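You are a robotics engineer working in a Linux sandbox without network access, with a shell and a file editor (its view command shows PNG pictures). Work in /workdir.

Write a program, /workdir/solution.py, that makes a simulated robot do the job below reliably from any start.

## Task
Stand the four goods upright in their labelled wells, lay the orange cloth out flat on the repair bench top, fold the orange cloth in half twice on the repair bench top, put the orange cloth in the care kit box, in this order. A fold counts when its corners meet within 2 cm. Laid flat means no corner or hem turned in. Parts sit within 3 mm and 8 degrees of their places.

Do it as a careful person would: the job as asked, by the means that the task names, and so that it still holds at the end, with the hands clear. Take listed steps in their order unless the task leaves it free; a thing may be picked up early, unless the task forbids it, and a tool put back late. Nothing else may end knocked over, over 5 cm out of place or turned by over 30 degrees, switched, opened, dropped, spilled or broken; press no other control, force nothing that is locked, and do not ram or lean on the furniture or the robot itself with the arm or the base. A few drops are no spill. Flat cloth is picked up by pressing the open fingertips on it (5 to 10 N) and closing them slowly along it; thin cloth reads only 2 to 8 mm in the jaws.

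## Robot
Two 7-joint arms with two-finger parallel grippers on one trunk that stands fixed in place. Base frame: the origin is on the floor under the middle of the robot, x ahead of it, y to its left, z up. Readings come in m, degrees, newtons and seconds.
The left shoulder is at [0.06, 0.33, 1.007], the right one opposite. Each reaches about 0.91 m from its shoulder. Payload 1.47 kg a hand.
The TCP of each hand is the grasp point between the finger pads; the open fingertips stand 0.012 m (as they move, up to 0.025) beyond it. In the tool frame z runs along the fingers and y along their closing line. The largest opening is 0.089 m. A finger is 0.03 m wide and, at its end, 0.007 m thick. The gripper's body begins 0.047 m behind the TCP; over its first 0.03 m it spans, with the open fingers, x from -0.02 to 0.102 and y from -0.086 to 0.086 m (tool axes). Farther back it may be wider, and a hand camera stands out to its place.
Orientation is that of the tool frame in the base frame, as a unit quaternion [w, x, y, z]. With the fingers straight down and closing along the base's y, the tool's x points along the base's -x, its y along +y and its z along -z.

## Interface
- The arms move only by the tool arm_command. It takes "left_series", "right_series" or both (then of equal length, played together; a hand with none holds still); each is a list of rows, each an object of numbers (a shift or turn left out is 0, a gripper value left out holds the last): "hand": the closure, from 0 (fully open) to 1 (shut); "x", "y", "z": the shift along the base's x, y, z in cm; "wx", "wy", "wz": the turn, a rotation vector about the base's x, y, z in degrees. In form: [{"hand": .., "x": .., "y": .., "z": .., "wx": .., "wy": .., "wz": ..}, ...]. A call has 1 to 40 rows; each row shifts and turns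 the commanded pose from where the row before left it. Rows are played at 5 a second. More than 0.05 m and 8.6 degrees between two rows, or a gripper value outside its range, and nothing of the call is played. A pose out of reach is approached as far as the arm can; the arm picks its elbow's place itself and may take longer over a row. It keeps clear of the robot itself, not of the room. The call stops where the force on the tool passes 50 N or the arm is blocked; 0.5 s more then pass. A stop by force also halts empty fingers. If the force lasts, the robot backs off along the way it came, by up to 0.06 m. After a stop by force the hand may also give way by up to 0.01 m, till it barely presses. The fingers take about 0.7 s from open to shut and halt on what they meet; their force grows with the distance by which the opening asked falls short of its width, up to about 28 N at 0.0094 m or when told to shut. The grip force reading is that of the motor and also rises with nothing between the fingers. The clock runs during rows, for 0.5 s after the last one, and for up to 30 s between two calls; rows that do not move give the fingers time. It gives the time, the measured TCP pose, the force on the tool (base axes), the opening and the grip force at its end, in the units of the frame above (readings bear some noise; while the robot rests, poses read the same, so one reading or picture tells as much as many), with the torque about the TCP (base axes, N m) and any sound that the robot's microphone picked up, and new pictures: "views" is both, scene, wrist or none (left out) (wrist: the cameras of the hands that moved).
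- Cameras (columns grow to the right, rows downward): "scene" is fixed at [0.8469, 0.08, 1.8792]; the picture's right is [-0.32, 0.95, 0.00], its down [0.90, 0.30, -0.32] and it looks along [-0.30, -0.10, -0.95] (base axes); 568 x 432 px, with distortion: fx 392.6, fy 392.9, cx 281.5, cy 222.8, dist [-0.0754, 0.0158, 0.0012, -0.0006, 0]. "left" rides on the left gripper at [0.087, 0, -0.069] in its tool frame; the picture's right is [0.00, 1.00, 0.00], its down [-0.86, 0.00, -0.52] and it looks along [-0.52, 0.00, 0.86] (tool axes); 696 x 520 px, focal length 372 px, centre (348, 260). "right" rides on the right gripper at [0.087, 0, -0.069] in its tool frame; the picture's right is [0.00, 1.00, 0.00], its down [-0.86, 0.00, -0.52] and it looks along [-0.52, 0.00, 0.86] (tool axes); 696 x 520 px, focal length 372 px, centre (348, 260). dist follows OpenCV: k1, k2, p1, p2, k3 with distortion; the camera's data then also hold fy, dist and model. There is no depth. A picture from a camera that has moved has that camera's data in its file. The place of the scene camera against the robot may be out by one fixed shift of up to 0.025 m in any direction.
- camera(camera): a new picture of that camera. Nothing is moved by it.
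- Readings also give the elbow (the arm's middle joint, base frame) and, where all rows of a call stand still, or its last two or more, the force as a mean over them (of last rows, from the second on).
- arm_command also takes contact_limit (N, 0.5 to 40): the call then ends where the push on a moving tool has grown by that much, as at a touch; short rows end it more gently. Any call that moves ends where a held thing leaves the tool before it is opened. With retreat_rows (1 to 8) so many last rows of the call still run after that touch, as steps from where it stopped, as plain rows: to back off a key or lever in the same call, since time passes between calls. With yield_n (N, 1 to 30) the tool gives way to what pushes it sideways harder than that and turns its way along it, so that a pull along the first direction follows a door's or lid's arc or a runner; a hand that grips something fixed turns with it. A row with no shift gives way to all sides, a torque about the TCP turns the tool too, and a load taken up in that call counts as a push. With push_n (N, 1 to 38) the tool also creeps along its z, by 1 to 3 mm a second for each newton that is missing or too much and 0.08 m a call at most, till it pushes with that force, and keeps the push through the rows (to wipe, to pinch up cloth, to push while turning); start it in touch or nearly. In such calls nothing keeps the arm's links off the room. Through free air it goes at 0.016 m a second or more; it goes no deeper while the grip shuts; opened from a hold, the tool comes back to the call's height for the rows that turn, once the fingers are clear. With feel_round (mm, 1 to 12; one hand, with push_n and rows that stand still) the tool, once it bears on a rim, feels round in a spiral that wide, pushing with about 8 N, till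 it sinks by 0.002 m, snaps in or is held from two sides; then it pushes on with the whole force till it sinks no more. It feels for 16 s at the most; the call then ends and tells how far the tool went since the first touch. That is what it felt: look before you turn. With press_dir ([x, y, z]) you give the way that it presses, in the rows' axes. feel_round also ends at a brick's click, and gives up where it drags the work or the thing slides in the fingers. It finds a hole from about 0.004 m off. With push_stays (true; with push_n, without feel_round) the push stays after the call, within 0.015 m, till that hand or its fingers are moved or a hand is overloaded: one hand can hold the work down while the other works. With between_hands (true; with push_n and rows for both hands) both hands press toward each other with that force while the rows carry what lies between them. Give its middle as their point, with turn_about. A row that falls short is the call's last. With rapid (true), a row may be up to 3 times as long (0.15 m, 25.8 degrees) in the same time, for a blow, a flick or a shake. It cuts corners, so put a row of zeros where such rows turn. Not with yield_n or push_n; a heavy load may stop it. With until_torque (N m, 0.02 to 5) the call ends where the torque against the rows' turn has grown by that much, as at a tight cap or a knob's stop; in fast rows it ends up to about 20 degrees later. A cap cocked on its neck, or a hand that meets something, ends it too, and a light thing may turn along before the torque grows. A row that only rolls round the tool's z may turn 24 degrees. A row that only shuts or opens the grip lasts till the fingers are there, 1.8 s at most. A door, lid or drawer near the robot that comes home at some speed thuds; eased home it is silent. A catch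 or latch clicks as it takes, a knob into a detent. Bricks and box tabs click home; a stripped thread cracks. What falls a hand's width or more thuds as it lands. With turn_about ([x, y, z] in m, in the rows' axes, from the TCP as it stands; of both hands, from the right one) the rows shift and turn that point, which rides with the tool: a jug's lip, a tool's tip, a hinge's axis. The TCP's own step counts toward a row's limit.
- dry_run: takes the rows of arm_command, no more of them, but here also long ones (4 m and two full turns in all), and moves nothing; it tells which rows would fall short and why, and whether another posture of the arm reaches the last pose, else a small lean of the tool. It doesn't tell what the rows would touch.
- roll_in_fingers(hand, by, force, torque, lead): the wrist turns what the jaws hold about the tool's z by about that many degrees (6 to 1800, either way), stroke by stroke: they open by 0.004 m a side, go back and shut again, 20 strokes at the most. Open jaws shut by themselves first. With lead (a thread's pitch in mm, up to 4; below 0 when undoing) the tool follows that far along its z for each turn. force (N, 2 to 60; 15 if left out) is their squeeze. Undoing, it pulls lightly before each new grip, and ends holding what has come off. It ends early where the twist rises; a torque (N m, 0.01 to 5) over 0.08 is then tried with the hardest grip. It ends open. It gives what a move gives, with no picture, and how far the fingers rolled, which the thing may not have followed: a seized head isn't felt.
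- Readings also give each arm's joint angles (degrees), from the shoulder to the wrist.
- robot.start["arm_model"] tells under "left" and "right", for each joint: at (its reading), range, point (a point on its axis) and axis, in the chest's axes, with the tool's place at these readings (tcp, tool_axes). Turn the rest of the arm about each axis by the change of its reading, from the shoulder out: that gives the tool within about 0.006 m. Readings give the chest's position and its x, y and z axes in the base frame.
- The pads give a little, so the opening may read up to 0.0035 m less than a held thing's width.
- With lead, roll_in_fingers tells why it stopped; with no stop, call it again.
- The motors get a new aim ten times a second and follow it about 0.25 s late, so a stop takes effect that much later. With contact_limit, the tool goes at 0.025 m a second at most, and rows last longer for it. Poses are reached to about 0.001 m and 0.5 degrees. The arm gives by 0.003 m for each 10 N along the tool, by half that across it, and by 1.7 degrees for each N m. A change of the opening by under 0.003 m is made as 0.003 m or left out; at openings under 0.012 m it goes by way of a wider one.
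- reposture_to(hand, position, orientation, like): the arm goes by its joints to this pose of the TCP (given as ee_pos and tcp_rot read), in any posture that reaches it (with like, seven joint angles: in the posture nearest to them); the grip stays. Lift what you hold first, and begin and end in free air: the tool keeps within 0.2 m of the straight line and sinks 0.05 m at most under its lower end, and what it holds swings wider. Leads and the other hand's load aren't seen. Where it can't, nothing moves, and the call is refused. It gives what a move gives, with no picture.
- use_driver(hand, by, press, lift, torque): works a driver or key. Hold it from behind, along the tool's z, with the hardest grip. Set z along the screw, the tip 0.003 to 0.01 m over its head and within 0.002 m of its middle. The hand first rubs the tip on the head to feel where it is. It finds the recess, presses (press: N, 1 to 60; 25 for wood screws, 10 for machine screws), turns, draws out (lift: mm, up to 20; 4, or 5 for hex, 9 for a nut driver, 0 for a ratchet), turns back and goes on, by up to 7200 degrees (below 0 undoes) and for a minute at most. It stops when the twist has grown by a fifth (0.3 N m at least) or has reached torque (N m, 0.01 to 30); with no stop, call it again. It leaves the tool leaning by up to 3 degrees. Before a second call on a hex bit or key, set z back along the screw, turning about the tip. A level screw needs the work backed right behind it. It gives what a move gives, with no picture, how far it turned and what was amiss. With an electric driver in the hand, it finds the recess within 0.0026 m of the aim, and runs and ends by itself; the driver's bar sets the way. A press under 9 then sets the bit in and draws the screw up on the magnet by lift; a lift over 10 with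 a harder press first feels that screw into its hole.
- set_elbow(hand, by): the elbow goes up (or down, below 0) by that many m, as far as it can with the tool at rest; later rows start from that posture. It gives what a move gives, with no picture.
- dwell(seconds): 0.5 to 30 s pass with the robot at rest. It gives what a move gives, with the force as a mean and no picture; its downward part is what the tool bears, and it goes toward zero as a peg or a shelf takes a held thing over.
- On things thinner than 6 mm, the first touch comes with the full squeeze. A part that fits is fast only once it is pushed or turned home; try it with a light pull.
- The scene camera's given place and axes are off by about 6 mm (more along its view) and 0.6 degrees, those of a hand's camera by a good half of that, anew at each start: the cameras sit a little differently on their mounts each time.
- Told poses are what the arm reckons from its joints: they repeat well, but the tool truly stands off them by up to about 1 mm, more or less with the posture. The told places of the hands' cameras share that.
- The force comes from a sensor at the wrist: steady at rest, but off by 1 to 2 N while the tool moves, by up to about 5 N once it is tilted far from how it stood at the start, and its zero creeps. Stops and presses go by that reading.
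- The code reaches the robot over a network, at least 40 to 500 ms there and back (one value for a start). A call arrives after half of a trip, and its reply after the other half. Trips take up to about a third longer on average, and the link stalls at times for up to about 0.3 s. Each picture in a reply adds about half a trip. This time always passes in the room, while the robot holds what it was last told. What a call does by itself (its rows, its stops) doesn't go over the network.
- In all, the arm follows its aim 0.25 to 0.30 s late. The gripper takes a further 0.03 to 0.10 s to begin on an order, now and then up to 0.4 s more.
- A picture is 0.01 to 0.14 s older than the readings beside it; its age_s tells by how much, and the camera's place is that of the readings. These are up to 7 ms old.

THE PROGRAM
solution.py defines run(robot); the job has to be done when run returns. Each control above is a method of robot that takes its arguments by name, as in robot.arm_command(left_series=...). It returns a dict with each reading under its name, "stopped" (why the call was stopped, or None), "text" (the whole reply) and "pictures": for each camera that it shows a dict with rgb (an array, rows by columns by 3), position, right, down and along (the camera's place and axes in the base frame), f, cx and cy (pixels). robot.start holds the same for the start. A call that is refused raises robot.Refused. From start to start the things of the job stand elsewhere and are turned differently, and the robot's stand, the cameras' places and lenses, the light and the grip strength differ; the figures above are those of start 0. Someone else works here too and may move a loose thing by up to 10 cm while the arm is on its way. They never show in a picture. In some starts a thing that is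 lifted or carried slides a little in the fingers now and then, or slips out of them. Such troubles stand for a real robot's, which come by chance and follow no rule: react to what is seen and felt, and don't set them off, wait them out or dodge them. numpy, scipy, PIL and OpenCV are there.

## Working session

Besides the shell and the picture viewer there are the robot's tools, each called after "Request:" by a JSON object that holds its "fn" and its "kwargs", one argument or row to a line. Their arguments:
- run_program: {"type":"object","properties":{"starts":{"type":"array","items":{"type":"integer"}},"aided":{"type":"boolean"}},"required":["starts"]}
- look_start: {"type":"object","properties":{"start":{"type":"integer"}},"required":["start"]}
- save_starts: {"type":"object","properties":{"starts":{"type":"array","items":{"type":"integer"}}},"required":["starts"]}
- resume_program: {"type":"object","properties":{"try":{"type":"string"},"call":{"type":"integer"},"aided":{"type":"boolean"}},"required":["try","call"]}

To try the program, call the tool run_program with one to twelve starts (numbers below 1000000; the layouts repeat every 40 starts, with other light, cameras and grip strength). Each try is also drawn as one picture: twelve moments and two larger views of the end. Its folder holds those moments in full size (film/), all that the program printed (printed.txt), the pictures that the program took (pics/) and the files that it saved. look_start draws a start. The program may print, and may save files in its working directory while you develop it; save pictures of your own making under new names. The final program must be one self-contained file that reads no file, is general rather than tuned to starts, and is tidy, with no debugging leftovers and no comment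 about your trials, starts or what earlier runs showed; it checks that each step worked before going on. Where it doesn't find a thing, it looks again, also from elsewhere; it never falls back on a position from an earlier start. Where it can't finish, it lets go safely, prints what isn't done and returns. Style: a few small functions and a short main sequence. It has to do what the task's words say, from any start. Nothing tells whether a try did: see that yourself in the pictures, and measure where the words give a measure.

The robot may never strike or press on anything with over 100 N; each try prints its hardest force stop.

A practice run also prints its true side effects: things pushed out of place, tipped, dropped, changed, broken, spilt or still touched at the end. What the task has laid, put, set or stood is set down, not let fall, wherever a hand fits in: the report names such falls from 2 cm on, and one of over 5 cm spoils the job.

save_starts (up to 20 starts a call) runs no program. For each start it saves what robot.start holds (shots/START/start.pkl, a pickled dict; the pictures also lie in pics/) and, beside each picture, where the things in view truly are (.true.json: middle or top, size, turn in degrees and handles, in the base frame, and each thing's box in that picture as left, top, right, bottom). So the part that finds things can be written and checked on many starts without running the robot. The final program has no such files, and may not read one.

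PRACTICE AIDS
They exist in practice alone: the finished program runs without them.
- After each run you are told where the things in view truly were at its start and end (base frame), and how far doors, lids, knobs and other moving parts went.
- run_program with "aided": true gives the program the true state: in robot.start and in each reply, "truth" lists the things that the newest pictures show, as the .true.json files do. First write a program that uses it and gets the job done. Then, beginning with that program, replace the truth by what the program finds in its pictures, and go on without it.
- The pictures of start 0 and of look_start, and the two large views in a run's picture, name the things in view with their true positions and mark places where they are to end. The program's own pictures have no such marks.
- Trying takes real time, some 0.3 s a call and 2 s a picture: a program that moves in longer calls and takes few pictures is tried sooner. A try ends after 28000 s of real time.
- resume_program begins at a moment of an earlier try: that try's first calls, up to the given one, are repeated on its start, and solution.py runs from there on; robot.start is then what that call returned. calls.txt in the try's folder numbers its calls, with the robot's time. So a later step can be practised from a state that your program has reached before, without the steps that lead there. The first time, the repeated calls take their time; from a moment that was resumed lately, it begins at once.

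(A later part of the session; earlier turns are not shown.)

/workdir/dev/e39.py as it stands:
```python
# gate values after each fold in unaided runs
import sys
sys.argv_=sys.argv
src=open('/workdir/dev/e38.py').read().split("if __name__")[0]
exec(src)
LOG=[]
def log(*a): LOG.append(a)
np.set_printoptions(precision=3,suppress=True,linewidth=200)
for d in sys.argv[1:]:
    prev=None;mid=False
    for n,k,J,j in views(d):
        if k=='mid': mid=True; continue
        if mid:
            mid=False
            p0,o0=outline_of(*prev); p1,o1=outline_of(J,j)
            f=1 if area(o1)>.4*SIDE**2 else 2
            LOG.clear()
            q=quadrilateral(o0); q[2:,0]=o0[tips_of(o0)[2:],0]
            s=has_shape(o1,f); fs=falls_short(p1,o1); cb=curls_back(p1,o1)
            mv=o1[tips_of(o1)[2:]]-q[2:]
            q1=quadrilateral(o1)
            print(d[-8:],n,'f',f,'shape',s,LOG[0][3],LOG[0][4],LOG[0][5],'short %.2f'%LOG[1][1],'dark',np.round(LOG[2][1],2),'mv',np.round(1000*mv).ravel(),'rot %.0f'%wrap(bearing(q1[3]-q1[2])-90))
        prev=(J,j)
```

Request:
{"fn": "run_program", "kwargs": {
  "starts": [145,146,147,148,149,150,151,152,153,154]
}}

```text
start 145: the program ran to its end; ended at 860 s after 350 calls; force stops 0; side effects: none; picture: runs/046_start145/film.png
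truly, at the start (base frame, m): screen spray middle [0.537, -0.449, 0.808], turned -73.0 degrees; green tube of cotton buds middle [0.701, -0.24, 0.801], turned -51.0 degrees; red dust brush middle [0.541, -0.264, 0.815], turned -95.0 degrees; yellow felt squeegee middle [0.535, -0.332, 0.802], turned -95.0 degrees; orange cloth middle [0.598, 0.029, 0.781], its own corners [[0.545, 0.034, 0.776], [0.592, -0.053, 0.761], [0.529, 0.004, 0.785], [0.692, 0.115, 0.763]], 20% lying open; repair bench top top [0.825, 0.26, 0.76], turned -90.0 degrees; care kit box top [0.615, 0.28, 0.764], turned -90.0 degrees; goods stand middle [0.543, -0.246, 0.771], turned -95.0 degrees; care kit box middle [0.65, 0.28, 0.773], turned -90.0 degrees
truly, at the end (base frame, m): screen spray middle [0.75, 0.36, 0.812], turned 0.0 degrees; green tube of cotton buds middle [0.75, 0.317, 0.805], turned 82.0 degrees; red dust brush middle [0.751, 0.279, 0.813], turned -31.0 degrees; yellow felt squeegee middle [0.751, 0.22, 0.8], turned -89.0 degrees; orange cloth middle [0.621, 0.274, 0.767], its own corners [[0.681, 0.353, 0.77], [0.673, 0.356, 0.772], [0.679, 0.351, 0.765], [0.684, 0.351, 0.768]], 26% lying open; repair bench top top [0.825, 0.26, 0.76], turned -90.0 degrees; care kit box top [0.614, 0.281, 0.764], turned -89.0 degrees; care kit box middle [0.649, 0.281, 0.773], turned -89.0 degrees; goods stand middle [0.539, -0.247, 0.771], turned -95.0 degrees; phone main board middle [0.84, 0.26, 0.761], turned -78.0 degrees; job card middle [0.795, 0.5, 0.76], turned -90.0 degrees; screen cleaning sponge middle [0.9, 0.39, 0.77]
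truly, parts that move: heating plate knob turns from 0 (shut) to 120 (open) degrees: 0 at the start, 0 to 0 on the way, 0 at the end; holder clamp knob turns from 0 (shut) to 5400 (open) degrees: 0 at the start, 0 to 0 on the way, 0 at the end; tweezers leg turns from 0 (shut) to 5 (open) degrees: -0 at the start, -0 to -0 on the way, -0 at the end; holder jaw slides from 0 (shut) to 45 (open) mm: 0 at the start, 0 to 0 on the way, 0 at the end
The goods stand in their wells.
The cloth lies folded in the box.

start 146: the program ran to its end; ended at 1134 s after 416 calls; force stops 0; side effects: none; picture: runs/046_start146/film.png
truly, at the start (base frame, m): screen spray middle [0.51, -0.131, 0.808], turned -55.0 degrees; green tube of cotton buds middle [0.65, -0.142, 0.801], turned -30.0 degrees; red dust brush middle [0.599, -0.341, 0.815], turned -85.0 degrees; yellow felt squeegee middle [0.606, -0.409, 0.802], turned -85.0 degrees; orange cloth middle [0.641, 0.029, 0.779], its own corners [[0.589, 0.015, 0.761], [0.647, -0.093, 0.761], [0.589, -0.024, 0.773], [0.608, 0.126, 0.761]], 24% lying open; repair bench top top [0.825, 0.26, 0.76], turned -90.0 degrees; care kit box top [0.615, 0.28, 0.764], turned -90.0 degrees; bagged phone case middle [0.587, -0.823, 0.903], turned 160.0 degrees; care kit box middle [0.65, 0.28, 0.773], turned -90.0 degrees; bagged phone case middle [0.625, -0.823, 0.903], turned 160.0 degrees; bagged phone case middle [0.663, -0.823, 0.903], turned 160.0 degrees
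truly, at the end (base frame, m): screen spray middle [0.756, 0.356, 0.812], turned -14.0 degrees; green tube of cotton buds middle [0.757, 0.31, 0.805], turned 92.0 degrees; red dust brush middle [0.757, 0.272, 0.813], turned -40.0 degrees; yellow felt squeegee middle [0.758, 0.213, 0.8], turned -89.0 degrees; orange cloth middle [0.63, 0.268, 0.767], its own corners [[0.689, 0.344, 0.765], [0.676, 0.332, 0.767], [0.686, 0.349, 0.765], [0.679, 0.352, 0.768]], 27% lying open; repair bench top top [0.825, 0.26, 0.76], turned -90.0 degrees; care kit box top [0.62, 0.276, 0.764], turned -90.0 degrees; goods stand middle [0.599, -0.32, 0.771], turned -84.0 degrees; care kit box middle [0.656, 0.276, 0.773], turned -90.0 degrees; phone main board middle [0.84, 0.26, 0.761], turned -78.0 degrees; job card middle [0.795, 0.5, 0.76], turned -90.0 degrees; screen cleaning sponge middle [0.9, 0.39, 0.77]
truly, parts that move: holder clamp knob turns from 0 (shut) to 5400 (open) degrees: 0 at the start, 0 to 0 on the way, 0 at the end; tweezers leg turns from 0 (shut) to 5 (open) degrees: -0 at the start, -0 to -0 on the way, -0 at the end; holder jaw slides from 0 (shut) to 45 (open) mm: 0 at the start, 0 to 0 on the way, 0 at the end
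The goods stand in their wells.
The cloth lies folded in the box.

start 147: the program ran to its end; ended at 2168 s after 761 calls; force stops 0; side effects: none; picture: runs/046_start147/film.png
truly, at the start (base frame, m): screen spray middle [0.723, -0.297, 0.808], turned 1.0 degrees; green tube of cotton buds middle [0.76, -0.417, 0.801], turned 76.0 degrees; red dust brush middle [0.564, -0.344, 0.815], turned -92.0 degrees; yellow felt squeegee middle [0.561, -0.412, 0.802], turned -92.0 degrees; orange cloth middle [0.586, 0.008, 0.787], its own corners [[0.541, -0.011, 0.761], [0.627, -0.05, 0.761], [0.585, -0.044, 0.838], [0.583, 0.127, 0.761]], 20% lying open; repair bench top top [0.825, 0.26, 0.76], turned -90.0 degrees; care kit box top [0.615, 0.28, 0.764], turned -90.0 degrees; care kit box middle [0.65, 0.28, 0.773], turned -90.0 degrees; bagged phone case middle [0.587, -0.823, 0.903], turned 160.0 degrees; bagged phone case middle [0.625, -0.823, 0.903], turned 160.0 degrees; bagged phone case middle [0.663, -0.823, 0.903], turned 160.0 degrees
truly, at the end (base frame, m): screen spray middle [0.754, 0.357, 0.812], turned 45.0 degrees; green tube of cotton buds middle [0.754, 0.314, 0.805], turned -131.0 degrees; red dust brush middle [0.755, 0.276, 0.813], turned -35.0 degrees; yellow felt squeegee middle [0.755, 0.218, 0.8], turned -89.0 degrees; orange cloth middle [0.627, 0.268, 0.768], its own corners [[0.675, 0.358, 0.769], [0.682, 0.353, 0.765], [0.686, 0.344, 0.767], [0.688, 0.337, 0.767]], 27% lying open; repair bench top top [0.825, 0.26, 0.76], turned -90.0 degrees; care kit box top [0.618, 0.279, 0.764], turned -90.0 degrees; goods stand middle [0.564, -0.324, 0.771], turned -92.0 degrees; care kit box middle [0.653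, 0.28, 0.773], turned -90.0 degrees; phone main board middle [0.84, 0.26, 0.761], turned -78.0 degrees; job card middle [0.795, 0.5, 0.76], turned -90.0 degrees; screen cleaning sponge middle [0.9, 0.39, 0.77]
truly, parts that move: holder clamp knob turns from 0 (shut) to 5400 (open) degrees: 0 at the start, 0 to 0 on the way, 0 at the end; tweezers leg turns from 0 (shut) to 5 (open) degrees: -0 at the start, -0 to -0 on the way, -0 at the end; holder jaw slides from 0 (shut) to 45 (open) mm: 0 at the start, 0 to 0 on the way, 0 at the end; heating plate knob turns from 0 (shut) to 120 (open) degrees: 0 at the start, 0 to 0 on the way, 0 at the end
The goods stand in their wells.
The cloth lies folded in the box.

start 148: the program ran to its end; ended at 1669 s after 572 calls; force stops 0; side effects: none; picture: runs/046_start148/film.png
truly, at the start (base frame, m): screen spray middle [0.552, -0.033, 0.808], turned 142.0 degrees; green tube of cotton buds middle [0.747, -0.215, 0.771], turned 62.0 degrees; red dust brush middle [0.668, -0.137, 0.815], turned -100.0 degrees; yellow felt squeegee middle [0.656, -0.204, 0.802], turned -100.0 degrees; orange cloth middle [0.633, 0.102, 0.783], its own corners [[0.59, 0.085, 0.761], [0.68, 0.042, 0.761], [0.623, 0.052, 0.831], [0.63, 0.22, 0.761]], 21% lying open; repair bench top top [0.825, 0.36, 0.76], turned -90.0 degrees; care kit box top [0.615, 0.38, 0.764], turned -90.0 degrees; bagged phone case middle [0.587, -0.723, 0.903], turned 160.0 degrees; bagged phone case middle [0.625, -0.723, 0.903], turned 160.0 degrees; bagged phone case middle [0.663, -0.723, 0.903], turned 160.0 degrees; bagged phone case middle [0.701, -0.723, 0.903], turned 160.0 degrees; bagged phone case middle [0.755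, -0.723, 0.901], turned 160.0 degrees; bagged phone case middle [0.809, -0.723, 0.901], turned 160.0 degrees; bagged phone case middle [0.861, -0.723, 0.903], turned 160.0 degrees
truly, at the end (base frame, m): screen spray middle [0.751, 0.459, 0.812], turned -158.0 degrees; green tube of cotton buds middle [0.749, 0.413, 0.805], turned -125.0 degrees; red dust brush middle [0.75, 0.376, 0.813], turned -40.0 degrees; yellow felt squeegee middle [0.75, 0.317, 0.8], turned -90.0 degrees; orange cloth middle [0.62, 0.378, 0.767], its own corners [[0.675, 0.459, 0.772], [0.681, 0.451, 0.765], [0.679, 0.453, 0.765], [0.681, 0.454, 0.766]], 27% lying open; repair bench top top [0.825, 0.36, 0.76], turned -90.0 degrees; care kit box top [0.614, 0.38, 0.764], turned -90.0 degrees; care kit box middle [0.649, 0.38, 0.773], turned -90.0 degrees; goods stand middle [0.67, -0.12, 0.771], turned -100.0 degrees; phone main board middle [0.84, 0.36, 0.761], turned -78.0 degrees; job card middle [0.795, 0.6, 0.76], turned -90.0 degrees; screen cleaning sponge middle [0.9, 0.49, 0.77]
truly, parts that move: heating plate knob turns from 0 (shut) to 120 (open) degrees: 0 at the start, 0 to 0 on the way, 0 at the end; holder clamp knob turns from 0 (shut) to 5400 (open) degrees: 0 at the start, 0 to 0 on the way, 0 at the end; holder jaw slides from 0 (shut) to 45 (open) mm: 0 at the start, 0 to 0 on the way, 0 at the end; tweezers leg turns from 0 (shut) to 5 (open) degrees: -0 at the start, -0 to -0 on the way, -0 at the end
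The goods stand in their wells.
The cloth lies folded in the box.

start 149: the program ran to its end; ended at 1167 s after 469 calls; force stops 0; side effects: none; picture: runs/046_start149/film.png
truly, at the start (base frame, m): screen spray middle [0.542, -0.299, 0.814], turned 165.0 degrees; green tube of cotton buds middle [0.526, -0.076, 0.801], turned 12.0 degrees; red dust brush middle [0.582, -0.299, 0.815], turned -87.0 degrees; yellow felt squeegee middle [0.585, -0.367, 0.802], turned -87.0 degrees; orange cloth middle [0.656, 0.039, 0.789], its own corners [[0.611, 0.035, 0.761], [0.671, -0.043, 0.78], [0.623, -0.048, 0.77], [0.691, 0.16, 0.763]], 17% lying open; repair bench top top [0.825, 0.31, 0.76], turned -90.0 degrees; care kit box top [0.615, 0.33, 0.764], turned -90.0 degrees; care kit box middle [0.65, 0.33, 0.773], turned -90.0 degrees; goods stand middle [0.581, -0.281, 0.771], turned -87.0 degrees
truly, at the end (base frame, m): screen spray middle [0.757, 0.409, 0.812], turned -138.0 degrees; green tube of cotton buds middle [0.756, 0.367, 0.805], turned 119.0 degrees; red dust brush middle [0.756, 0.329, 0.813], turned -46.0 degrees; yellow felt squeegee middle [0.756, 0.27, 0.8], turned -90.0 degrees; orange cloth middle [0.626, 0.327, 0.768], its own corners [[0.691, 0.394, 0.768], [0.67, 0.394, 0.769], [0.682, 0.407, 0.778], [0.667, 0.395, 0.77]], 26% lying open; repair bench top top [0.825, 0.31, 0.76], turned -90.0 degrees; care kit box top [0.619, 0.332, 0.764], turned -90.0 degrees; goods stand middle [0.582, -0.278, 0.771], turned -87.0 degrees; care kit box middle [0.655, 0.332, 0.773], turned -90.0 degrees; phone main board middle [0.84, 0.31, 0.761], turned -78.0 degrees; job card middle [0.795, 0.55, 0.76], turned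 -90.0 degrees; screen cleaning sponge middle [0.9, 0.44, 0.77]
truly, parts that move: heating plate knob turns from 0 (shut) to 120 (open) degrees: 0 at the start, 0 to 0 on the way, 0 at the end; tweezers leg turns from 0 (shut) to 5 (open) degrees: -0 at the start, -0 to -0 on the way, -0 at the end; holder clamp knob turns from 0 (shut) to 5400 (open) degrees: 0 at the start, 0 to 0 on the way, 0 at the end; holder jaw slides from 0 (shut) to 45 (open) mm: 0 at the start, 0 to 0 on the way, 0 at the end
The goods stand in their wells.
The cloth lies folded in the box.

start 150: the program ran to its end; ended at 970 s after 394 calls; force stops 0; side effects: none; picture: runs/046_start150/film.png
truly, at the start (base frame, m): screen spray middle [0.488, -0.336, 0.808], turned 72.0 degrees; green tube of cotton buds middle [0.724, -0.275, 0.801], turned 149.0 degrees; red dust brush middle [0.571, -0.335, 0.815], turned -88.0 degrees; yellow felt squeegee middle [0.574, -0.403, 0.802], turned -88.0 degrees; orange cloth middle [0.619, 0.033, 0.78], its own corners [[0.584, 0.0, 0.761], [0.682, -0.07, 0.761], [0.623, -0.052, 0.782], [0.604, 0.17, 0.761]], 27% lying open; repair bench top top [0.825, 0.26, 0.76], turned -90.0 degrees; care kit box top [0.615, 0.28, 0.764], turned -90.0 degrees; goods stand middle [0.57, -0.317, 0.771], turned -88.0 degrees; care kit box middle [0.65, 0.28, 0.773], turned -90.0 degrees
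truly, at the end (base frame, m): screen spray middle [0.752, 0.358, 0.812], turned 128.0 degrees; green tube of cotton buds middle [0.753, 0.314, 0.805], turned -83.0 degrees; red dust brush middle [0.752, 0.277, 0.813], turned -36.0 degrees; yellow felt squeegee middle [0.752, 0.218, 0.8], turned -89.0 degrees; orange cloth middle [0.624, 0.276, 0.767], its own corners [[0.686, 0.354, 0.769], [0.68, 0.357, 0.765], [0.683, 0.352, 0.765], [0.68, 0.354, 0.77]], 27% lying open; repair bench top top [0.825, 0.26, 0.76], turned -90.0 degrees; care kit box top [0.616, 0.28, 0.764], turned -90.0 degrees; goods stand middle [0.57, -0.317, 0.771], turned -88.0 degrees; care kit box middle [0.651, 0.28, 0.773], turned -90.0 degrees; phone main board middle [0.84, 0.26, 0.761], turned -78.0 degrees; job card middle [0.795, 0.5, 0.76], turned -90.0 degrees; screen cleaning sponge middle [0.9, 0.39, 0.77]
truly, parts that move: holder jaw slides from 0 (shut) to 45 (open) mm: 0 at the start, 0 to 0 on the way, 0 at the end; heating plate knob turns from 0 (shut) to 120 (open) degrees: 0 at the start, 0 to 0 on the way, 0 at the end; holder clamp knob turns from 0 (shut) to 5400 (open) degrees: 0 at the start, 0 to 0 on the way, 0 at the end
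The goods stand in their wells.
The cloth lies folded in the box.

start 151: the program ran to its end; ended at 866 s after 437 calls; force stops 0; side effects: ck brush on the floor; picture: runs/046_start151/film.png
truly, at the start (base frame, m): screen spray middle [0.531, -0.196, 0.814], turned -73.0 degrees; green tube of cotton buds middle [0.711, -0.244, 0.801], turned -73.0 degrees; red dust brush middle [0.559, -0.287, 0.815], turned -99.0 degrees; yellow felt squeegee middle [0.548, -0.354, 0.802], turned -99.0 degrees; orange cloth middle [0.653, -0.04, 0.777], its own corners [[0.621, -0.073, 0.761], [0.708, -0.125, 0.761], [0.631, -0.118, 0.779], [0.605, 0.112, 0.761]], 26% lying open; repair bench top top [0.825, 0.26, 0.76], turned -90.0 degrees; care kit box top [0.615, 0.28, 0.764], turned -90.0 degrees; care kit box middle [0.65, 0.28, 0.773], turned -90.0 degrees; bagged phone case middle [0.587, -0.823, 0.903], turned 160.0 degrees; bagged phone case middle [0.625, -0.823, 0.903], turned 160.0 degrees; bagged phone case middle [0.663, -0.823, 0.903], turned 160.0 degrees; phone main board middle [0.84, 0.26, 0.761], turned -78.0 degrees; bagged phone case middle [0.701, -0.823, 0.903], turned 160.0 degrees
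truly, at the end (base frame, m): screen spray middle [0.753, 0.359, 0.812], turned -28.0 degrees; green tube of cotton buds middle [0.752, 0.314, 0.805], turned -11.0 degrees; yellow felt squeegee middle [0.752, 0.218, 0.8], turned -89.0 degrees; orange cloth middle [0.653, -0.04, 0.777], its own corners [[0.621, -0.073, 0.761], [0.708, -0.125, 0.761], [0.631, -0.118, 0.779], [0.605, 0.112, 0.761]], 26% lying open; repair bench top top [0.825, 0.26, 0.76], turned -90.0 degrees; care kit box top [0.616, 0.28, 0.764], turned -90.0 degrees; goods stand middle [0.562, -0.269, 0.771], turned -99.0 degrees; bagged phone case middle [0.587, -0.823, 0.903], turned 160.0 degrees; care kit box middle [0.651, 0.28, 0.773], turned -90.0 degrees
truly, parts that move: holder clamp knob turns from 0 (shut) to 5400 (open) degrees: 0 at the start, 0 to 0 on the way, 0 at the end; tweezers leg turns from 0 (shut) to 5 (open) degrees: -0 at the start, -0 to -0 on the way, -0 at the end; holder jaw slides from 0 (shut) to 45 (open) mm: 0 at the start, 0 to 0 on the way, 0 at the end; heating plate knob turns from 0 (shut) to 120 (open) degrees: 0 at the start, 0 to 0 on the way, 0 at the end
Not done: stand goods (not in its well: brush)
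Not done: not all goods stand in their wells.
Not done: the cloth is not folded and in the box.

start 152: the program ran to its end; ended at 922 s after 348 calls; force stops 0; side effects: none; picture: runs/046_start152/film.png
truly, at the start (base frame, m): screen spray middle [0.717, -0.342, 0.774], turned -110.0 degrees; green tube of cotton buds middle [0.508, -0.199, 0.801], turned 145.0 degrees; red dust brush middle [0.64, -0.272, 0.815], turned -111.0 degrees; yellow felt squeegee middle [0.616, -0.335, 0.802], turned -111.0 degrees; orange cloth middle [0.58, 0.031, 0.778], its own corners [[0.531, 0.028, 0.761], [0.569, -0.066, 0.761], [0.527, 0.019, 0.762], [0.613, 0.17, 0.761]], 24% lying open; repair bench top top [0.825, 0.31, 0.76], turned -90.0 degrees; care kit box top [0.615, 0.33, 0.764], turned -90.0 degrees; bagged phone case middle [0.587, -0.773, 0.903], turned 160.0 degrees; bagged phone case middle [0.625, -0.773, 0.903], turned 160.0 degrees; bagged phone case middle [0.663, -0.773, 0.903], turned 160.0 degrees; bagged phone case middle [0.701, -0.773, 0.903], turned 160.0 degrees; bagged phone case middle [0.755, -0.773, 0.901], turned 160.0 degrees; bagged phone case middle [0.81, -0.773, 0.901], turned 160.0 degrees; care kit box middle [0.65, 0.33, 0.773], turned -90.0 degrees; bagged phone case middle [0.861, -0.773, 0.903], turned 160.0 degrees
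truly, at the end (base frame, m): screen spray middle [0.748, 0.399, 0.812], turned 146.0 degrees; green tube of cotton buds middle [0.749, 0.356, 0.805], turned -162.0 degrees; red dust brush middle [0.749, 0.318, 0.813], turned -74.0 degrees; yellow felt squeegee middle [0.748, 0.26, 0.8], turned -90.0 degrees; orange cloth middle [0.615, 0.316, 0.767], its own corners [[0.674, 0.396, 0.766], [0.673, 0.393, 0.765], [0.672, 0.393, 0.777], [0.666, 0.37, 0.772]], 26% lying open; repair bench top top [0.825, 0.31, 0.76], turned -90.0 degrees; care kit box top [0.612, 0.323, 0.764], turned -90.0 degrees; care kit box middle [0.647, 0.323, 0.773], turned -90.0 degrees; goods stand middle [0.648, -0.251, 0.771], turned -110.0 degrees; phone main board middle [0.84, 0.31, 0.761], turned -78.0 degrees; job card middle [0.795, 0.55, 0.76], turned -90.0 degrees; screen cleaning sponge middle [0.9, 0.44, 0.77]
truly, parts that move: holder clamp knob turns from 0 (shut) to 5400 (open) degrees: 0 at the start, 0 to 0 on the way, 0 at the end; tweezers leg turns from 0 (shut) to 5 (open) degrees: -0 at the start, -0 to -0 on the way, -0 at the end; holder jaw slides from 0 (shut) to 45 (open) mm: 0 at the start, 0 to 0 on the way, 0 at the end; heating plate knob turns from 0 (shut) to 120 (open) degrees: 0 at the start, 0 to 0 on the way, 0 at the end
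The goods stand in their wells.
The cloth lies folded in the box.

start 153: the program ran to its end; ended at 1118 s after 423 calls; force stops 0; side effects: none; picture: runs/046_start153/film.png
truly, at the start (base frame, m): screen spray middle [0.573, -0.298, 0.814], turned 22.0 degrees; green tube of cotton buds middle [0.502, -0.242, 0.771], turned -75.0 degrees; red dust brush middle [0.591, -0.235, 0.815], turned -72.0 degrees; yellow felt squeegee middle [0.612, -0.3, 0.802], turned -72.0 degrees; orange cloth middle [0.619, 0.013, 0.78], its own corners [[0.571, 0.011, 0.761], [0.632, -0.056, 0.761], [0.571, -0.025, 0.8], [0.626, 0.159, 0.762]], 21% lying open; repair bench top top [0.825, 0.31, 0.76], turned -90.0 degrees; care kit box top [0.615, 0.33, 0.764], turned -90.0 degrees; goods stand middle [0.585, -0.218, 0.771], turned -72.0 degrees; care kit box middle [0.65, 0.33, 0.773], turned -90.0 degrees
truly, at the end (base frame, m): screen spray middle [0.752, 0.411, 0.812], turned 45.0 degrees; green tube of cotton buds middle [0.752, 0.366, 0.805], turned 116.0 degrees; red dust brush middle [0.751, 0.329, 0.813], turned -32.0 degrees; yellow felt squeegee middle [0.752, 0.271, 0.8], turned -90.0 degrees; orange cloth middle [0.623, 0.33, 0.767], its own corners [[0.681, 0.411, 0.772], [0.679, 0.408, 0.766], [0.677, 0.406, 0.765], [0.678, 0.406, 0.779]], 27% lying open; repair bench top top [0.825, 0.31, 0.76], turned -90.0 degrees; care kit box top [0.615, 0.331, 0.764], turned -89.0 degrees; care kit box middle [0.651, 0.332, 0.773], turned -89.0 degrees; goods stand middle [0.587, -0.217, 0.771], turned -72.0 degrees; phone main board middle [0.84, 0.31, 0.761], turned -78.0 degrees; job card middle [0.795, 0.55, 0.76], turned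 -90.0 degrees; screen cleaning sponge middle [0.9, 0.44, 0.77]
truly, parts that move: holder clamp knob turns from 0 (shut) to 5400 (open) degrees: 0 at the start, 0 to 0 on the way, 0 at the end; heating plate knob turns from 0 (shut) to 120 (open) degrees: 0 at the start, 0 to 0 on the way, 0 at the end; holder jaw slides from 0 (shut) to 45 (open) mm: 0 at the start, 0 to 0 on the way, 0 at the end
The goods stand in their wells.
The cloth lies folded in the box.

start 154: the program ran to its end; ended at 886 s after 345 calls; force stops 0; side effects: none; picture: runs/046_start154/film.png
truly, at the start (base frame, m): screen spray middle [0.636, -0.303, 0.808], turned 150.0 degrees; green tube of cotton buds middle [0.674, -0.069, 0.771], turned 107.0 degrees; red dust brush middle [0.598, -0.148, 0.815], turned -75.0 degrees; yellow felt squeegee middle [0.616, -0.214, 0.802], turned -75.0 degrees; orange cloth middle [0.537, 0.131, 0.782], its own corners [[0.491, 0.12, 0.761], [0.566, 0.052, 0.761], [0.485, 0.091, 0.768], [0.583, 0.251, 0.761]], 19% lying open; repair bench top top [0.825, 0.36, 0.76], turned -90.0 degrees; care kit box top [0.615, 0.38, 0.764], turned -90.0 degrees; bagged phone case middle [0.587, -0.723, 0.903], turned 160.0 degrees; bagged phone case middle [0.625, -0.723, 0.903], turned 160.0 degrees; care kit box middle [0.65, 0.38, 0.773], turned -90.0 degrees; bagged phone case middle [0.663, -0.723, 0.903], turned 160.0 degrees; bagged phone case middle [0.701, -0.723, 0.903], turned 160.0 degrees; bagged phone case middle [0.755, -0.723, 0.901], turned 160.0 degrees
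truly, at the end (base frame, m): screen spray middle [0.757, 0.457, 0.812], turned -161.0 degrees; green tube of cotton buds middle [0.756, 0.413, 0.805], turned 57.0 degrees; red dust brush middle [0.757, 0.373, 0.813], turned -33.0 degrees; yellow felt squeegee middle [0.756, 0.317, 0.8], turned 89.0 degrees; orange cloth middle [0.627, 0.374, 0.767], its own corners [[0.69, 0.452, 0.768], [0.689, 0.449, 0.765], [0.682, 0.452, 0.77], [0.69, 0.451, 0.769]], 26% lying open; repair bench top top [0.825, 0.36, 0.76], turned -90.0 degrees; care kit box top [0.62, 0.379, 0.764], turned -90.0 degrees; care kit box middle [0.656, 0.379, 0.773], turned -90.0 degrees; goods stand middle [0.595, -0.127, 0.771], turned -74.0 degrees; phone main board middle [0.84, 0.36, 0.761], turned -78.0 degrees; job card middle [0.795, 0.6, 0.76], turned -90.0 degrees; screen cleaning sponge middle [0.9, 0.49, 0.77]
truly, parts that move: tweezers leg turns from 0 (shut) to 5 (open) degrees: -0 at the start, -0 to -0 on the way, -0 at the end; holder clamp knob turns from 0 (shut) to 5400 (open) degrees: 0 at the start, 0 to 0 on the way, 0 at the end; holder jaw slides from 0 (shut) to 45 (open) mm: 0 at the start, 0 to 0 on the way, 0 at the end; heating plate knob turns from 0 (shut) to 120 (open) degrees: 0 at the start, 0 to 0 on the way, 0 at the end
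The goods stand in their wells.
The cloth lies folded in the box.
```

```bash
cd /workdir && python3 dev/e39.py runs/046_start14[5-9] runs/046_start15[0234]; ls runs/046_start151 runs/046_start151/film; head -c 600 runs/046_start151/calls.txt; grep -n -i "thud\|left the\|leaves\|stopped" runs/046_start151/calls.txt | head -20
```

```text
start145 298 f 1 shape True [ 3. 10.] [6. 0. 4.] [3. 1. 3. 1.] short 0.07 dark [0.21 0.07] mv [-6. -6. -1. -8.] rot -0
start145 331 f 2 shape True [5. 6.] [3. 5. 4.] [2. 3. 4. 3.] short 0.00 dark [0.1  0.13] mv [ 5.  5.  8. -3.] rot 2
start146 368 f 1 shape True [3. 4.] [ 0. -0.  0.] [2. 2. 4. 4.] short 0.00 dark [0.29 0.04] mv [-1.  2. -2. -1.] rot 0
start146 401 f 2 shape True [1. 4.] [2. 8. 5.] [1. 3. 3. 5.] short 0.00 dark [0.12 0.02] mv [ 3.  4. -3. -1.] rot 2
start147 721 f 1 shape True [ 4. 13.] [-5.  3.  5.] [-1.  4.  6.  4.] short 0.00 dark [0.08 0.17] mv [ 3. -2. -1. -1.] rot -0
start147 753 f 2 shape True [-3. 12.] [3. 6. 2.] [1. 4. 3. 2.] short 0.00 dark [0.23 0.06] mv [11. -3. -8. -4.] rot 5
start148 532 f 1 shape True [ 5. 10.] [4. 3. 1.] [4. 2. 4. 3.] short 0.00 dark [0.09 0.1 ] mv [-3. -1.  6. -2.] rot -1
start148 566 f 2 shape True [6. 7.] [-3.  3.  5.] [1. 2. 4. 6.] short 0.00 dark [0.1  0.05] mv [-3.  5. -2.  2.] rot 2
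start149 421 f 1 shape False [ 4. 15.] [-1. -6.  1.] [4. 0. 7. 4.] short 0.00 dark [0.12 0.32] mv [-18.  -7.  -3.  -0.] rot 1
start149 455 f 2 shape True [5. 7.] [ 7.  2. 16.] [1. 4. 0. 6.] short 0.03 dark [0.13 0.32] mv [ 1.  5.  4. -5.] rot -3
start150 347 f 1 shape True [3. 8.] [ 4. -1.  2.] [1. 2. 2. 2.] short 0.00 dark [0.05 0.24] mv [0. 6. 0. 8.] rot -0
start150 380 f 2 shape True [5. 6.] [0. 2. 1.] [3. 1. 2. 4.] short 0.00 dark [0.14 0.08] mv [11. -1.  5. -3.] rot 3
start152 292 f 1 shape True [ 2. 13.] [-3.  5.  7.] [-2.  2.  1.  6.] short 0.00 dark [0.02 0.11] mv [-3. -6.  1.  1.] rot -1
start152 329 f 2 shape True [7. 8.] [-4. -2.  8.] [6. 2. 2. 4.] short 0.00 dark [0.06 0.13] mv [14.  2. -8.  3.] rot 7
start153 370 f 1 shape True [ 4. 10.] [ 2. -4.  2.] [3. 1. 2. 2.] short 0.00 dark [0.05 0.09] mv [ 2. -6. -2. -3.] rot 1
start153 408 f 2 shape True [7. 7.] [1. 0. 3.] [2. 2. 2. 5.] short 0.00 dark [0.07 0.2 ] mv [ 8.  1.  9. -1.] rot -0
start154 298 f 1 shape True [4. 8.] [ 4. -2.  1.] [ 2.  0. -0.  2.] short 0.00 dark [0.06 0.04] mv [ 0.  0.  1. -2.] rot 1
start154 333 f 2 shape True [4. 6.] [-0. -3.  2.] [3. 2. 2. 3.] short 0.00 dark [0.07 0.04] mv [-0. -2.  5. -0.] rot -3
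runs/046_start151:
calls.txt
film
film.png
pics
printed.txt
solution.py

runs/046_start151/film:
00_0s.png
01_38s.png
02_71s.png
03_114s.png
04_147s.png
05_221s.png
06_275s.png
07_386s.png
08_478s.png
09_659s.png
10_773s.png
11_866s.png
1 3.5 s reposture_to
2 7.3 s reposture_to
3 10.5 s arm_command
4 10.6 s camera
5 14.3 s arm_command
6 14.4 s camera
7 17.1 s arm_command
8 21.9 s arm_command
9 22.1 s camera
10 27.0 s arm_command
11 29.6 s arm_command
12 29.7 s camera
13 32.4 s arm_command
14 35.5 s arm_command
15 35.6 s camera
16 37.9 s arm_command
17 38.0 s camera
18 40.9 s arm_command
19 41.0 s camera
20 45.4 s arm_command
21 49.1 s arm_command
22 49.2 s camera
23 53.2 s arm_command
24 53.3 s camera
25 58.2 s arm_command
26 62.1 s reposture_to
27 66.5 s arm_command
28 70.9 s arm_command
29 72.4 s arm_command
30 78.0 s arm_c
```

View /workdir/runs/046_start151/film.png

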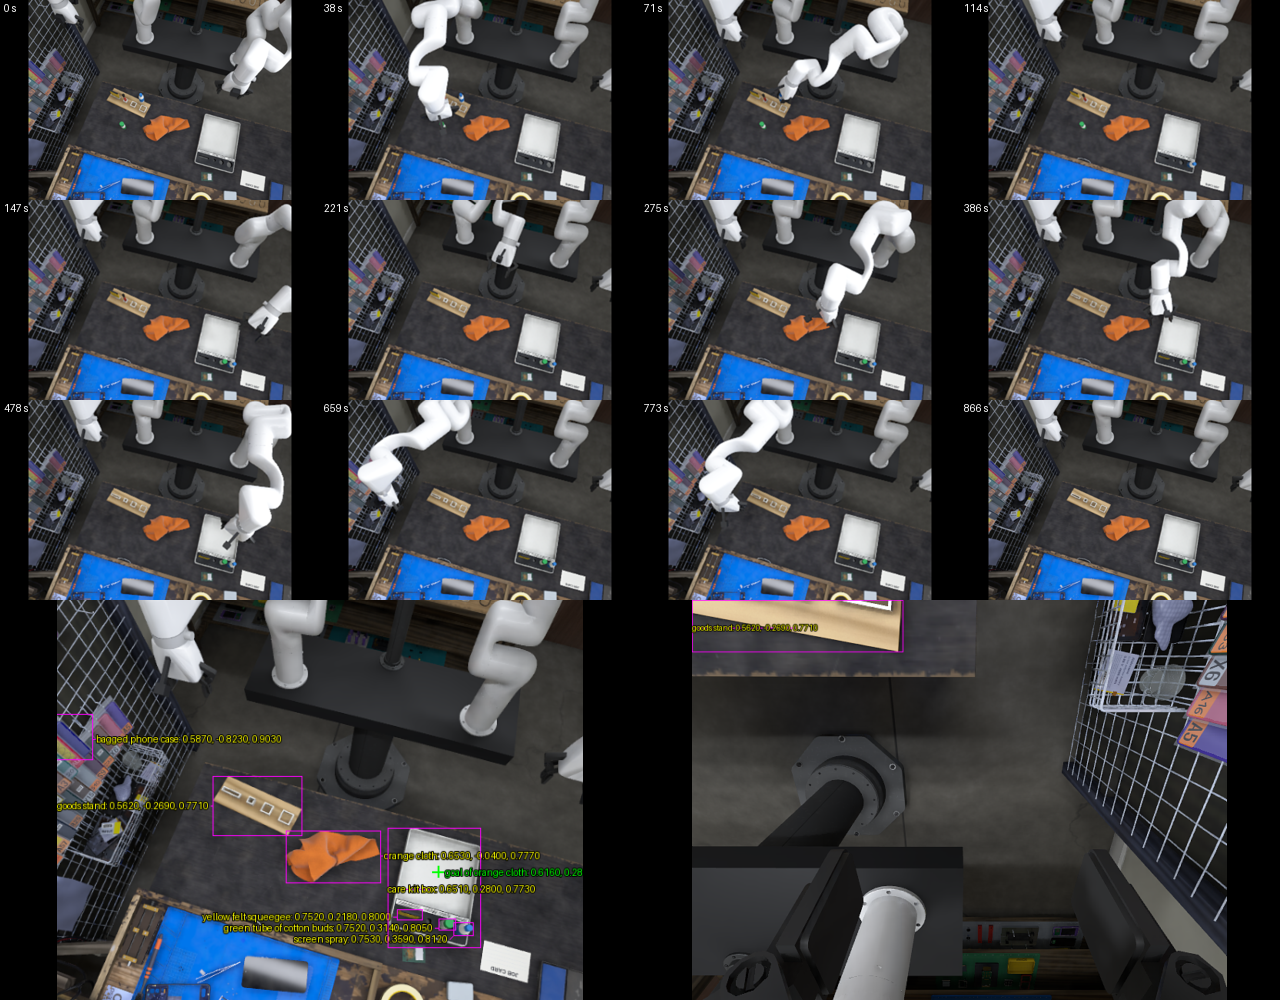

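```bash
cd /workdir && cat src/goods.py
```

```text
# ---------------------------------------------------------------- looking round

class Bench:
    """What is known of the things on the bench."""

    def __init__(self):
        self.goods, self.box = the_goods(), None
        self.clutter = np.zeros((0, 3))     # points on the cloth and on the stand
        self.stand_home = None              # (x, y, yaw) where the stand belongs
        self.lane = 0.0                     # y of the middle of the free part of the bench
        self.plan = None                    # the newest picture of the cloth
        self.edge_errors = {}               # how far off each hand's camera sees the front edge
        self.folds = None                   # how often the cloth is folded; None till it has lain flat

    def obstacles(self, good=None):
        walls = np.r_[np.clip(heading(np.arange(0, 360, 3)).T * 2, -1, 1), np.linspace((0.5, -1), (0.5, 1), 20)] * BOX
        back = np.linspace(above((BACK + 0.01, -0.6), 0.05), above((BACK + 0.01, 0.6), 0.05), 60)
        return np.concatenate([self.clutter, back, np.insert(in_box(self.box, walls), 2, BENCH_Z + RIM, 1)]
                              + [g.surface() for g in self.goods if g is not good and g.pose])

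    def seat(self, good):
        return above(in_box(self.box, good.well), FLOOR), turn(UP * self.box[2])

    def is_seated(self, good):
        return (good.pose is not None and good.pose[1][2, 2] > 0.95
                and np.linalg.norm((good.pose[0] - self.seat(good)[0]) / [0.012, 0.012, 0.014]) < 1)


def look_for_box(rig, bench, opening=OPEN):
    """Finds the box from above; goods that stood in it are taken to have moved with it."""
    seated = [good for good in bench.goods if bench.is_seated(good)]
    for y in (0.28 if bench.box is None else bench.box[1], 0.1, 0.45):
        pic = rig.view('left', (0.64, y), 0.33, 0, 28, opening)
        box = find_box(pic, rough_box(pic))
        if box is not None:
            bench.box = box
            for good in seated:
                good.pose = bench.seat(good)
            return
    raise Trouble('the box is not in view')


def check_cameras(rig, bench):
    """Calibrates both hand cameras over the white floor of the box."""
    look_for_box(rig, bench)
    for hand in HANDS:
        spot = in_box(bench.box, (-0.045, 0))
        yaw = rig.azimuth(hand, spot)
        low = rig.reaching(hand, above(spot - 0.02 * heading(yaw), 0.06), yaw, 31 * heading(yaw))
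        rig.move({hand: [rig.raised(hand, low, 0.14), low]}, opening=0.06)
        calibrate(rig, hand, rig.picture(hand))
        rig.park(hand)


def look_for_clutter(rig, bench):
    """Maps the cloth and the stand from above."""
    plan = Plan(rig.view('right', (0.6, bench.box[1] - 0.36), 0.35, 0, 25), (0.48, -0.7), (0.83, bench.box[1]), 0.005, 0.006)
    bench.clutter = np.concatenate([
        np.insert(plan.place(np.argwhere(cv2.morphologyEx(colour_mask(plan.rgb, name), cv2.MORPH_OPEN, disc(3)))[:, ::-1]),
                  2, BENCH_Z + height, 1) for name, height in (('orange', 0.06), ('wood', 0.015))])


def look_at(rig, bench, hand, spot, scale=1.0):
    """Two slanting pictures of a spot; notes the goods that they show."""
    far = np.linalg.norm(spot - rig.shoulder[hand][:2]) - 0.15 * scale > 0.4
    pics = [rig.view(hand, spot + scale * (-0.15 if far else 0.07) * heading(yaw), 0.13 * scale, yaw, 45 * far)
            for yaw in rig.azimuth(hand, spot) + SIGN[hand] * np.array([-25, 35])]
    keep(rig, hand, pics)  #D
    for good in bench.goods:
        expected = good.pose and np.linalg.norm(good.middle()[:2] - spot) < 0.02
        if expected or not good.pose:
            good.pose = find_good(good, pics)
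            if good.pose or expected: log_good(rig, good, hand[0] + ' sees')  #D


def search(rig, bench):
    """Looks along the bench till all goods are found."""
    for x, dy in [(0.62, -0.55), (0.62, -0.35), (0.62, -0.68), *product((0.72, 0.55), (-0.15, 0.05, -0.35, -0.55, 0.25))]:
        if not all(good.pose for good in bench.goods):
            look_at(rig, bench, 'left' if dy > -0.3 else 'right', np.array([x, bench.box[1] + dy]), 1.4)


# ---------------------------------------------------------------- planning a move of a good

def gripper_parts(opening):
    """Boxes (low corner, high corner) round one half of the gripper: pad, finger, link, body, plug, camera."""
    y, z = opening / 2, fingertip(opening)
    return np.array([[(-0.015, 0, z - 0.012), (0.015, y + 0.007, z)], [(-0.015, 0, z - 0.05), (0.015, y + 0.014, z - 0.012)],
                     [(-0.015, y, -0.07), (0.015, y + 0.05, z - 0.055)], [(-0.035, 0, -0.25), (0.035, 0.055, -0.047)],
                     [(-0.057, 0, -0.25), (0, 0.02, -0.078)], [(0.07, 0, -0.25), (0.108, 0.02, -0.063)]])


def clearance(pose, opening, obstacles):
    """The distance from the gripper to the nearest of these points, up to 12 mm."""
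    local = (obstacles - pose[0]) @ pose[1]
    local = local[np.abs(local).max(1) < 0.2, None]
    local[..., 1] = abs(local[..., 1])
    parts = gripper_parts(opening)
    return np.linalg.norm(local - np.clip(local, parts[:, 0], parts[:, 1]), axis=2).min(initial=0.012)


def ease(rig, hand, pose, opening, obstacles):
    """How well a pose suits the hand, by the room round the gripper and the posture; -inf if it can't be taken."""
    position, axes = pose
    yaw, lean = yaw_and_lean(axes)
    ahead = rig.azimuth(hand, position - 0.247 * axes[:, 2])
    if (np.linalg.norm(lean) > 62 or abs(wrap(yaw - ahead)) > 150 or (position + axes @ [0.108, 0, -0.07])[2] < BENCH_Z + 0.02
            or not all(0.3 < rig.stretch(hand, position + rise * UP, axes) < 0.975 for rise in (0, 0.04))):
        return -np.inf
    room = clearance(pose, opening, obstacles)
    strain = (wrap(yaw - ahead) / 100) ** 2 + (np.linalg.norm(lean - 28 * heading(ahead)) / 50) ** 2 + 10 * abs(axes[2, 1])
    return 200 * room - strain if room > 0.001 else -np.inf


def within(frame, pose):
    return frame[0] + frame[1] @ pose[0], frame[1] @ pose[1]


def relative(frame, pose):
    return (pose[0] - frame[0]) @ frame[1], frame[1].T @ pose[1]


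def grasps(good, pose):
    """The tool's poses and the widths at which the good can be taken, with the closing line about level."""
    lying, floor = pose[1][2, 2] < 0.9, BENCH_Z + min(0.001, good.half[0] / 2 - 0.004)    # a thin good takes pressing fingertips
    for spin, lean in product(range(0, 360, 15 if good.round else 90), (0, 15, 25, 35, 45, 60, 75, 90, 105, 120, -30, -45, -90, -120)):
        axes = attitude(spin, lean * heading(spin))
        position, axes = within(pose, (good.grip * UP - 0.011 * axes[:, 2], axes))
        width = 2 * good.half[int(spin % 180 == 0)]
        lowest = position[2] + fingertip(width) * axes[2, 2] - abs(axes[2, :2]) @ (0.015, width / 2 + 0.015)
        if abs(axes[2, 1]) < 0.3 and (lean >= 0 or lying):
            yield (position + UP * max(0, floor - lowest), axes), width


def free_spots(rig, bench, good):
    """Places on the bench between the arms with room round them."""
    spots = np.array(list(product(np.arange(0.56, 0.8, 0.025), np.arange(-0.3, bench.box[1] - 0.16, 0.025))))
    spots = spots[np.linalg.norm(spots - rig.shoulder['left'][:2], axis=1) < 0.82]
    room = np.linalg.norm(spots[:, None] - bench.obstacles(good)[:, :2], axis=2).min(1)
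    spots = spots[room > min(0.065, room.max() - 0.01)]
    return spots[::1 + len(spots) // 12]


def best_move(rig, hands, good, start, goals, obstacles):
    """(hand, tool's pose to pick, width, goal) to take the good from `start` to one of the goals, or None."""
    for hand in hands:
        picks = sorted(((ease(rig, hand, pick, width + 0.016, obstacles), pick, width) for pick, width in grasps(good, start)),
                       key=lambda p: -p[0])
        moves = []
        for first, pick, width in picks:
            if first > -np.inf and len(moves) < 8:
                hold = relative(start, pick)
                second, goal = max(((ease(rig, hand, within(g, hold), width + 0.006, obstacles), g) for g in goals), key=lambda g: g[0])
                moves += [(first + second, hand, pick, width, goal)] * int(second > -np.inf)
        if moves:
            return max(moves, key=lambda m: m[0])[1:]
    return None


def plan_move(rig, bench, good):
    """The good's next move: into its well, else upright within the left hand's reach, else lying so that it can be raised."""
    obstacles, spots = bench.obstacles(good), free_spots(rig, bench, good)
    foot, axes = bench.seat(good)
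    seated = [(foot, axes @ turn(UP * spin)) for spin in range(0, 360, 5 if good.round else 180)]
    standing = [(above(s, 0), turn(UP * (rig.azimuth('left', s) + spin))) for s in spots
                for spin in range(0, 360, 30) if good.round or good.is_lying() or spin % 180 == 0]
    move = (best_move(rig, ['left'], good, good.pose, seated, obstacles)
            or best_move(rig, ['right', 'left'], good, good.pose, standing, obstacles))
    for yaw, spot in product((180, 150, 210, 120, 240), spots):
        if not move:
            lying = above(spot - heading(yaw) * good.length / 2, good.half[0]), turn(UP * yaw) @ turn([0, 90, 0])
            if best_move(rig, HANDS, good, lying, standing, obstacles):
                rolled = [(lying[0], lying[1] @ turn(UP * spin)) for spin in (0, 180)]
                move = best_move(rig, HANDS, good, good.pose, rolled, obstacles)
    return move


# ---------------------------------------------------------------- moving the goods

def lifted(pose, rise):
    return pose[0] + rise * UP, pose[1]


def take(rig, hand, pick, width):
    """Tells whether the fingers got down and hold something of that width."""
    if rig.twist(hand) > 75:
        rig.park(hand)
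    rig.move({hand: [rig.raised(hand, pick, 0.135)]}, opening=width + 0.016)
    rig.move({hand: [lifted(pick, 0.04), pick]}, contact_limit=6)
    if np.linalg.norm(rig.pose(hand)[0] - pick[0]) < 0.006:
        rig.grip([hand], 0, 2)
    return -0.004 < rig.opening(hand) - max(width, 0.007) < 0.002


def carry(rig, hand, pose, obstacles):
    """Takes the held good to a pose, no higher than the things on the way demand."""
    way = np.linspace(rig.tip(hand)[:2], pose[0][:2], 30)
    passed = np.linalg.norm(obstacles[:, None, :2] - way, axis=2).min(1) < 0.08
    height = obstacles[passed, 2].max(initial=BENCH_Z + RIM) - BENCH_Z + 0.075
    rig.move({hand: [lifted(rig.pose(hand), 0.03), rig.raised(hand, rig.pose(hand), height), rig.raised(hand, pose, height), pose]},
             step=0.035)


def release(rig, hand, wider):
    rig.grip([hand], rig.opening(hand) + wider, 2)
    rig.move({hand: [lifted(rig.pose(hand), 0.04), rig.raised(hand, rig.pose(hand), 0.135)]}, step=0.025, slack=np.inf)


def set_down(rig, hand, pose, obstacles):
    carry(rig, hand, lifted(pose, 0.02), obstacles)
    rig.shift(hand, -0.03 * UP, contact_limit=2.5)
    release(rig, hand, 0.016)


def put_in_well(rig, bench, good, hold, axes):
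    """Lowers the held good into its well, feeling for the hole if it meets the rim; tells whether it went in."""
    axes = bench.seat(good)[1].T @ axes

    def over(rise):
        return lifted(within(bench.seat(good), (axes @ hold[0], axes @ hold[1])), rise)
    for attempt in range(2):
        carry(rig, 'left', over(0.04), bench.obstacles(good))
        box = find_box(rig.picture('left'), bench.box)
        if box is not None or attempt:
            break
        look_for_box(rig, bench, opening=None)
    bench.box = bench.box if box is None else box
    rig.move({'left': [over(0.034)]})
    rig.move({'left': [over(-0.008)]}, contact_limit=3)
    log_good(rig, good, 'touch', within(rig.pose('left'), relative(hold, (np.zeros(3), np.eye(3)))))  #D
    if rig.pose('left')[0][2] > over(0.012)[0][2]:
        rig.command({'left': [{}] * 3}, push_n=5, feel_round=5, press_dir=[0, 0, -1])
        log_good(rig, good, 'felt', within(rig.pose('left'), relative(hold, (np.zeros(3), np.eye(3)))))  #D
    return rig.pose('left')[0][2] < over(0.012)[0][2]


def draw_clear(rig, bench, good):
    """Draws a lying good away from what hems it in, under the nearly shut fingertips."""
    obstacles, opening, top = bench.obstacles(good), good.half[1] / 2, good.middle() + good.half[0] * UP
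    hand, pose = max(((h, rig.reaching(h, top + 0.002 * UP, yaw, limit=0.96)) for h in HANDS for yaw in range(0, 360, 15)),
                     key=lambda option: max(ease(rig, *option, opening, obstacles), -9) - 15 * option[1][1][2, 2])
    way = max(heading(np.arange(0, 360, 20)).T, key=lambda w: np.linalg.norm(obstacles[:, :2] - top[:2] - 0.015 * w, axis=1).min())
    log('NUDGE', good.name, hand, way, *yaw_and_lean(pose[1]))  #D
    good.pose, good.hemmed_in = (good.pose[0] + np.r_[0.02 * way, 0], good.pose[1]), False
    rig.park(OTHER[hand])
    rig.move({hand: [rig.raised(hand, pose, 0.135)]}, opening=opening)
    rig.move({hand: [lifted(pose, 0.04), lifted(pose, -0.005)]}, contact_limit=3)
    rig.command({hand: [{}] * 3 + [dict(zip('xy', map(float, 0.5 * way)))] * 7}, push_n=3, press_dir=[0, 0, -1])
    rise(rig, [hand], 0.135)


def advance(rig, bench, good, hand):
    """Has a close look at the good and takes it one step nearer to its well."""
    look_at(rig, bench, hand, good.middle()[:2])
    if not good.pose or bench.is_seated(good):
        return
    move = plan_move(rig, bench, good)
    if good.is_lying() and (good.hemmed_in or not move):
        return draw_clear(rig, bench, good)
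    if not move:
        raise Trouble('the fingers cannot get round the ' + good.name)
    hand, pick, width, goal = move
    hold, obstacles = relative(good.pose, pick), bench.obstacles(good)
    log('MOVE', good.name, hand, 'pick', pick[0], *yaw_and_lean(pick[1]), 'to', goal[0], *yaw_and_lean(within(goal, hold)[1]))  #D
    rig.park(OTHER[hand])
    good.hemmed_in = not take(rig, hand, pick, width)
    if good.hemmed_in:
        raise Trouble('the fingers missed the ' + good.name)
    fumble(rig, hand, good)  #D
    good.pose, to_well = None, np.allclose(goal[0], bench.seat(good)[0])
    if to_well and put_in_well(rig, bench, good, hold, goal[1]):
        release(rig, hand, 0.006)
        good.pose = bench.seat(good)
        look_at(rig, bench, hand, good.middle()[:2])
    else:
        if to_well:
            goal = max(((above(s, 0), goal[1]) for s in free_spots(rig, bench, good)),
                       key=lambda pose: ease(rig, hand, within(pose, hold), width, obstacles))
        set_down(rig, hand, within(goal, hold), obstacles)
        good.pose = goal
    log_good(rig, good, 'released')  #D
    rig.park(hand)


def stand_goods(rig, bench):
    """Moves the goods, standing ones first, till all are seen in their wells."""
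    look_for_box(rig, bench)
    look_for_clutter(rig, bench)
    search(rig, bench)
    for _ in range(12):
        left = sorted((g for g in bench.goods if g.pose and not bench.is_seated(g)), key=Good.is_lying)
        if not left:
            break
        rig.check_time()
        good, move = next(((g, m) for g in left if (m := plan_move(rig, bench, g))), (left[-1], None))
        if not move and np.any(bench.clutter[:, 2] > BENCH_Z):
            bench.clutter[:, 2] = BENCH_Z - 0.01    # no room: let the fingers brush the cloth
        else:
            advance(rig, bench, good, move[0] if move else nearer_hand(good.middle()[1]))
        if not good.pose:
            search(rig, bench)
    if missing := [g.name for g in bench.goods if not bench.is_seated(g)]:
        raise Trouble('not in its well: ' + ', '.join(missing))


def check_goods(rig, bench):
    """Looks at the wells once more and puts right what no longer stands in them."""
    for good in bench.goods:
        if bench.is_seated(good):
            look_at(rig, bench, 'left', good.middle()[:2])
    if not all(map(bench.is_seated, bench.goods)):
        stand_goods(rig, bench)
```

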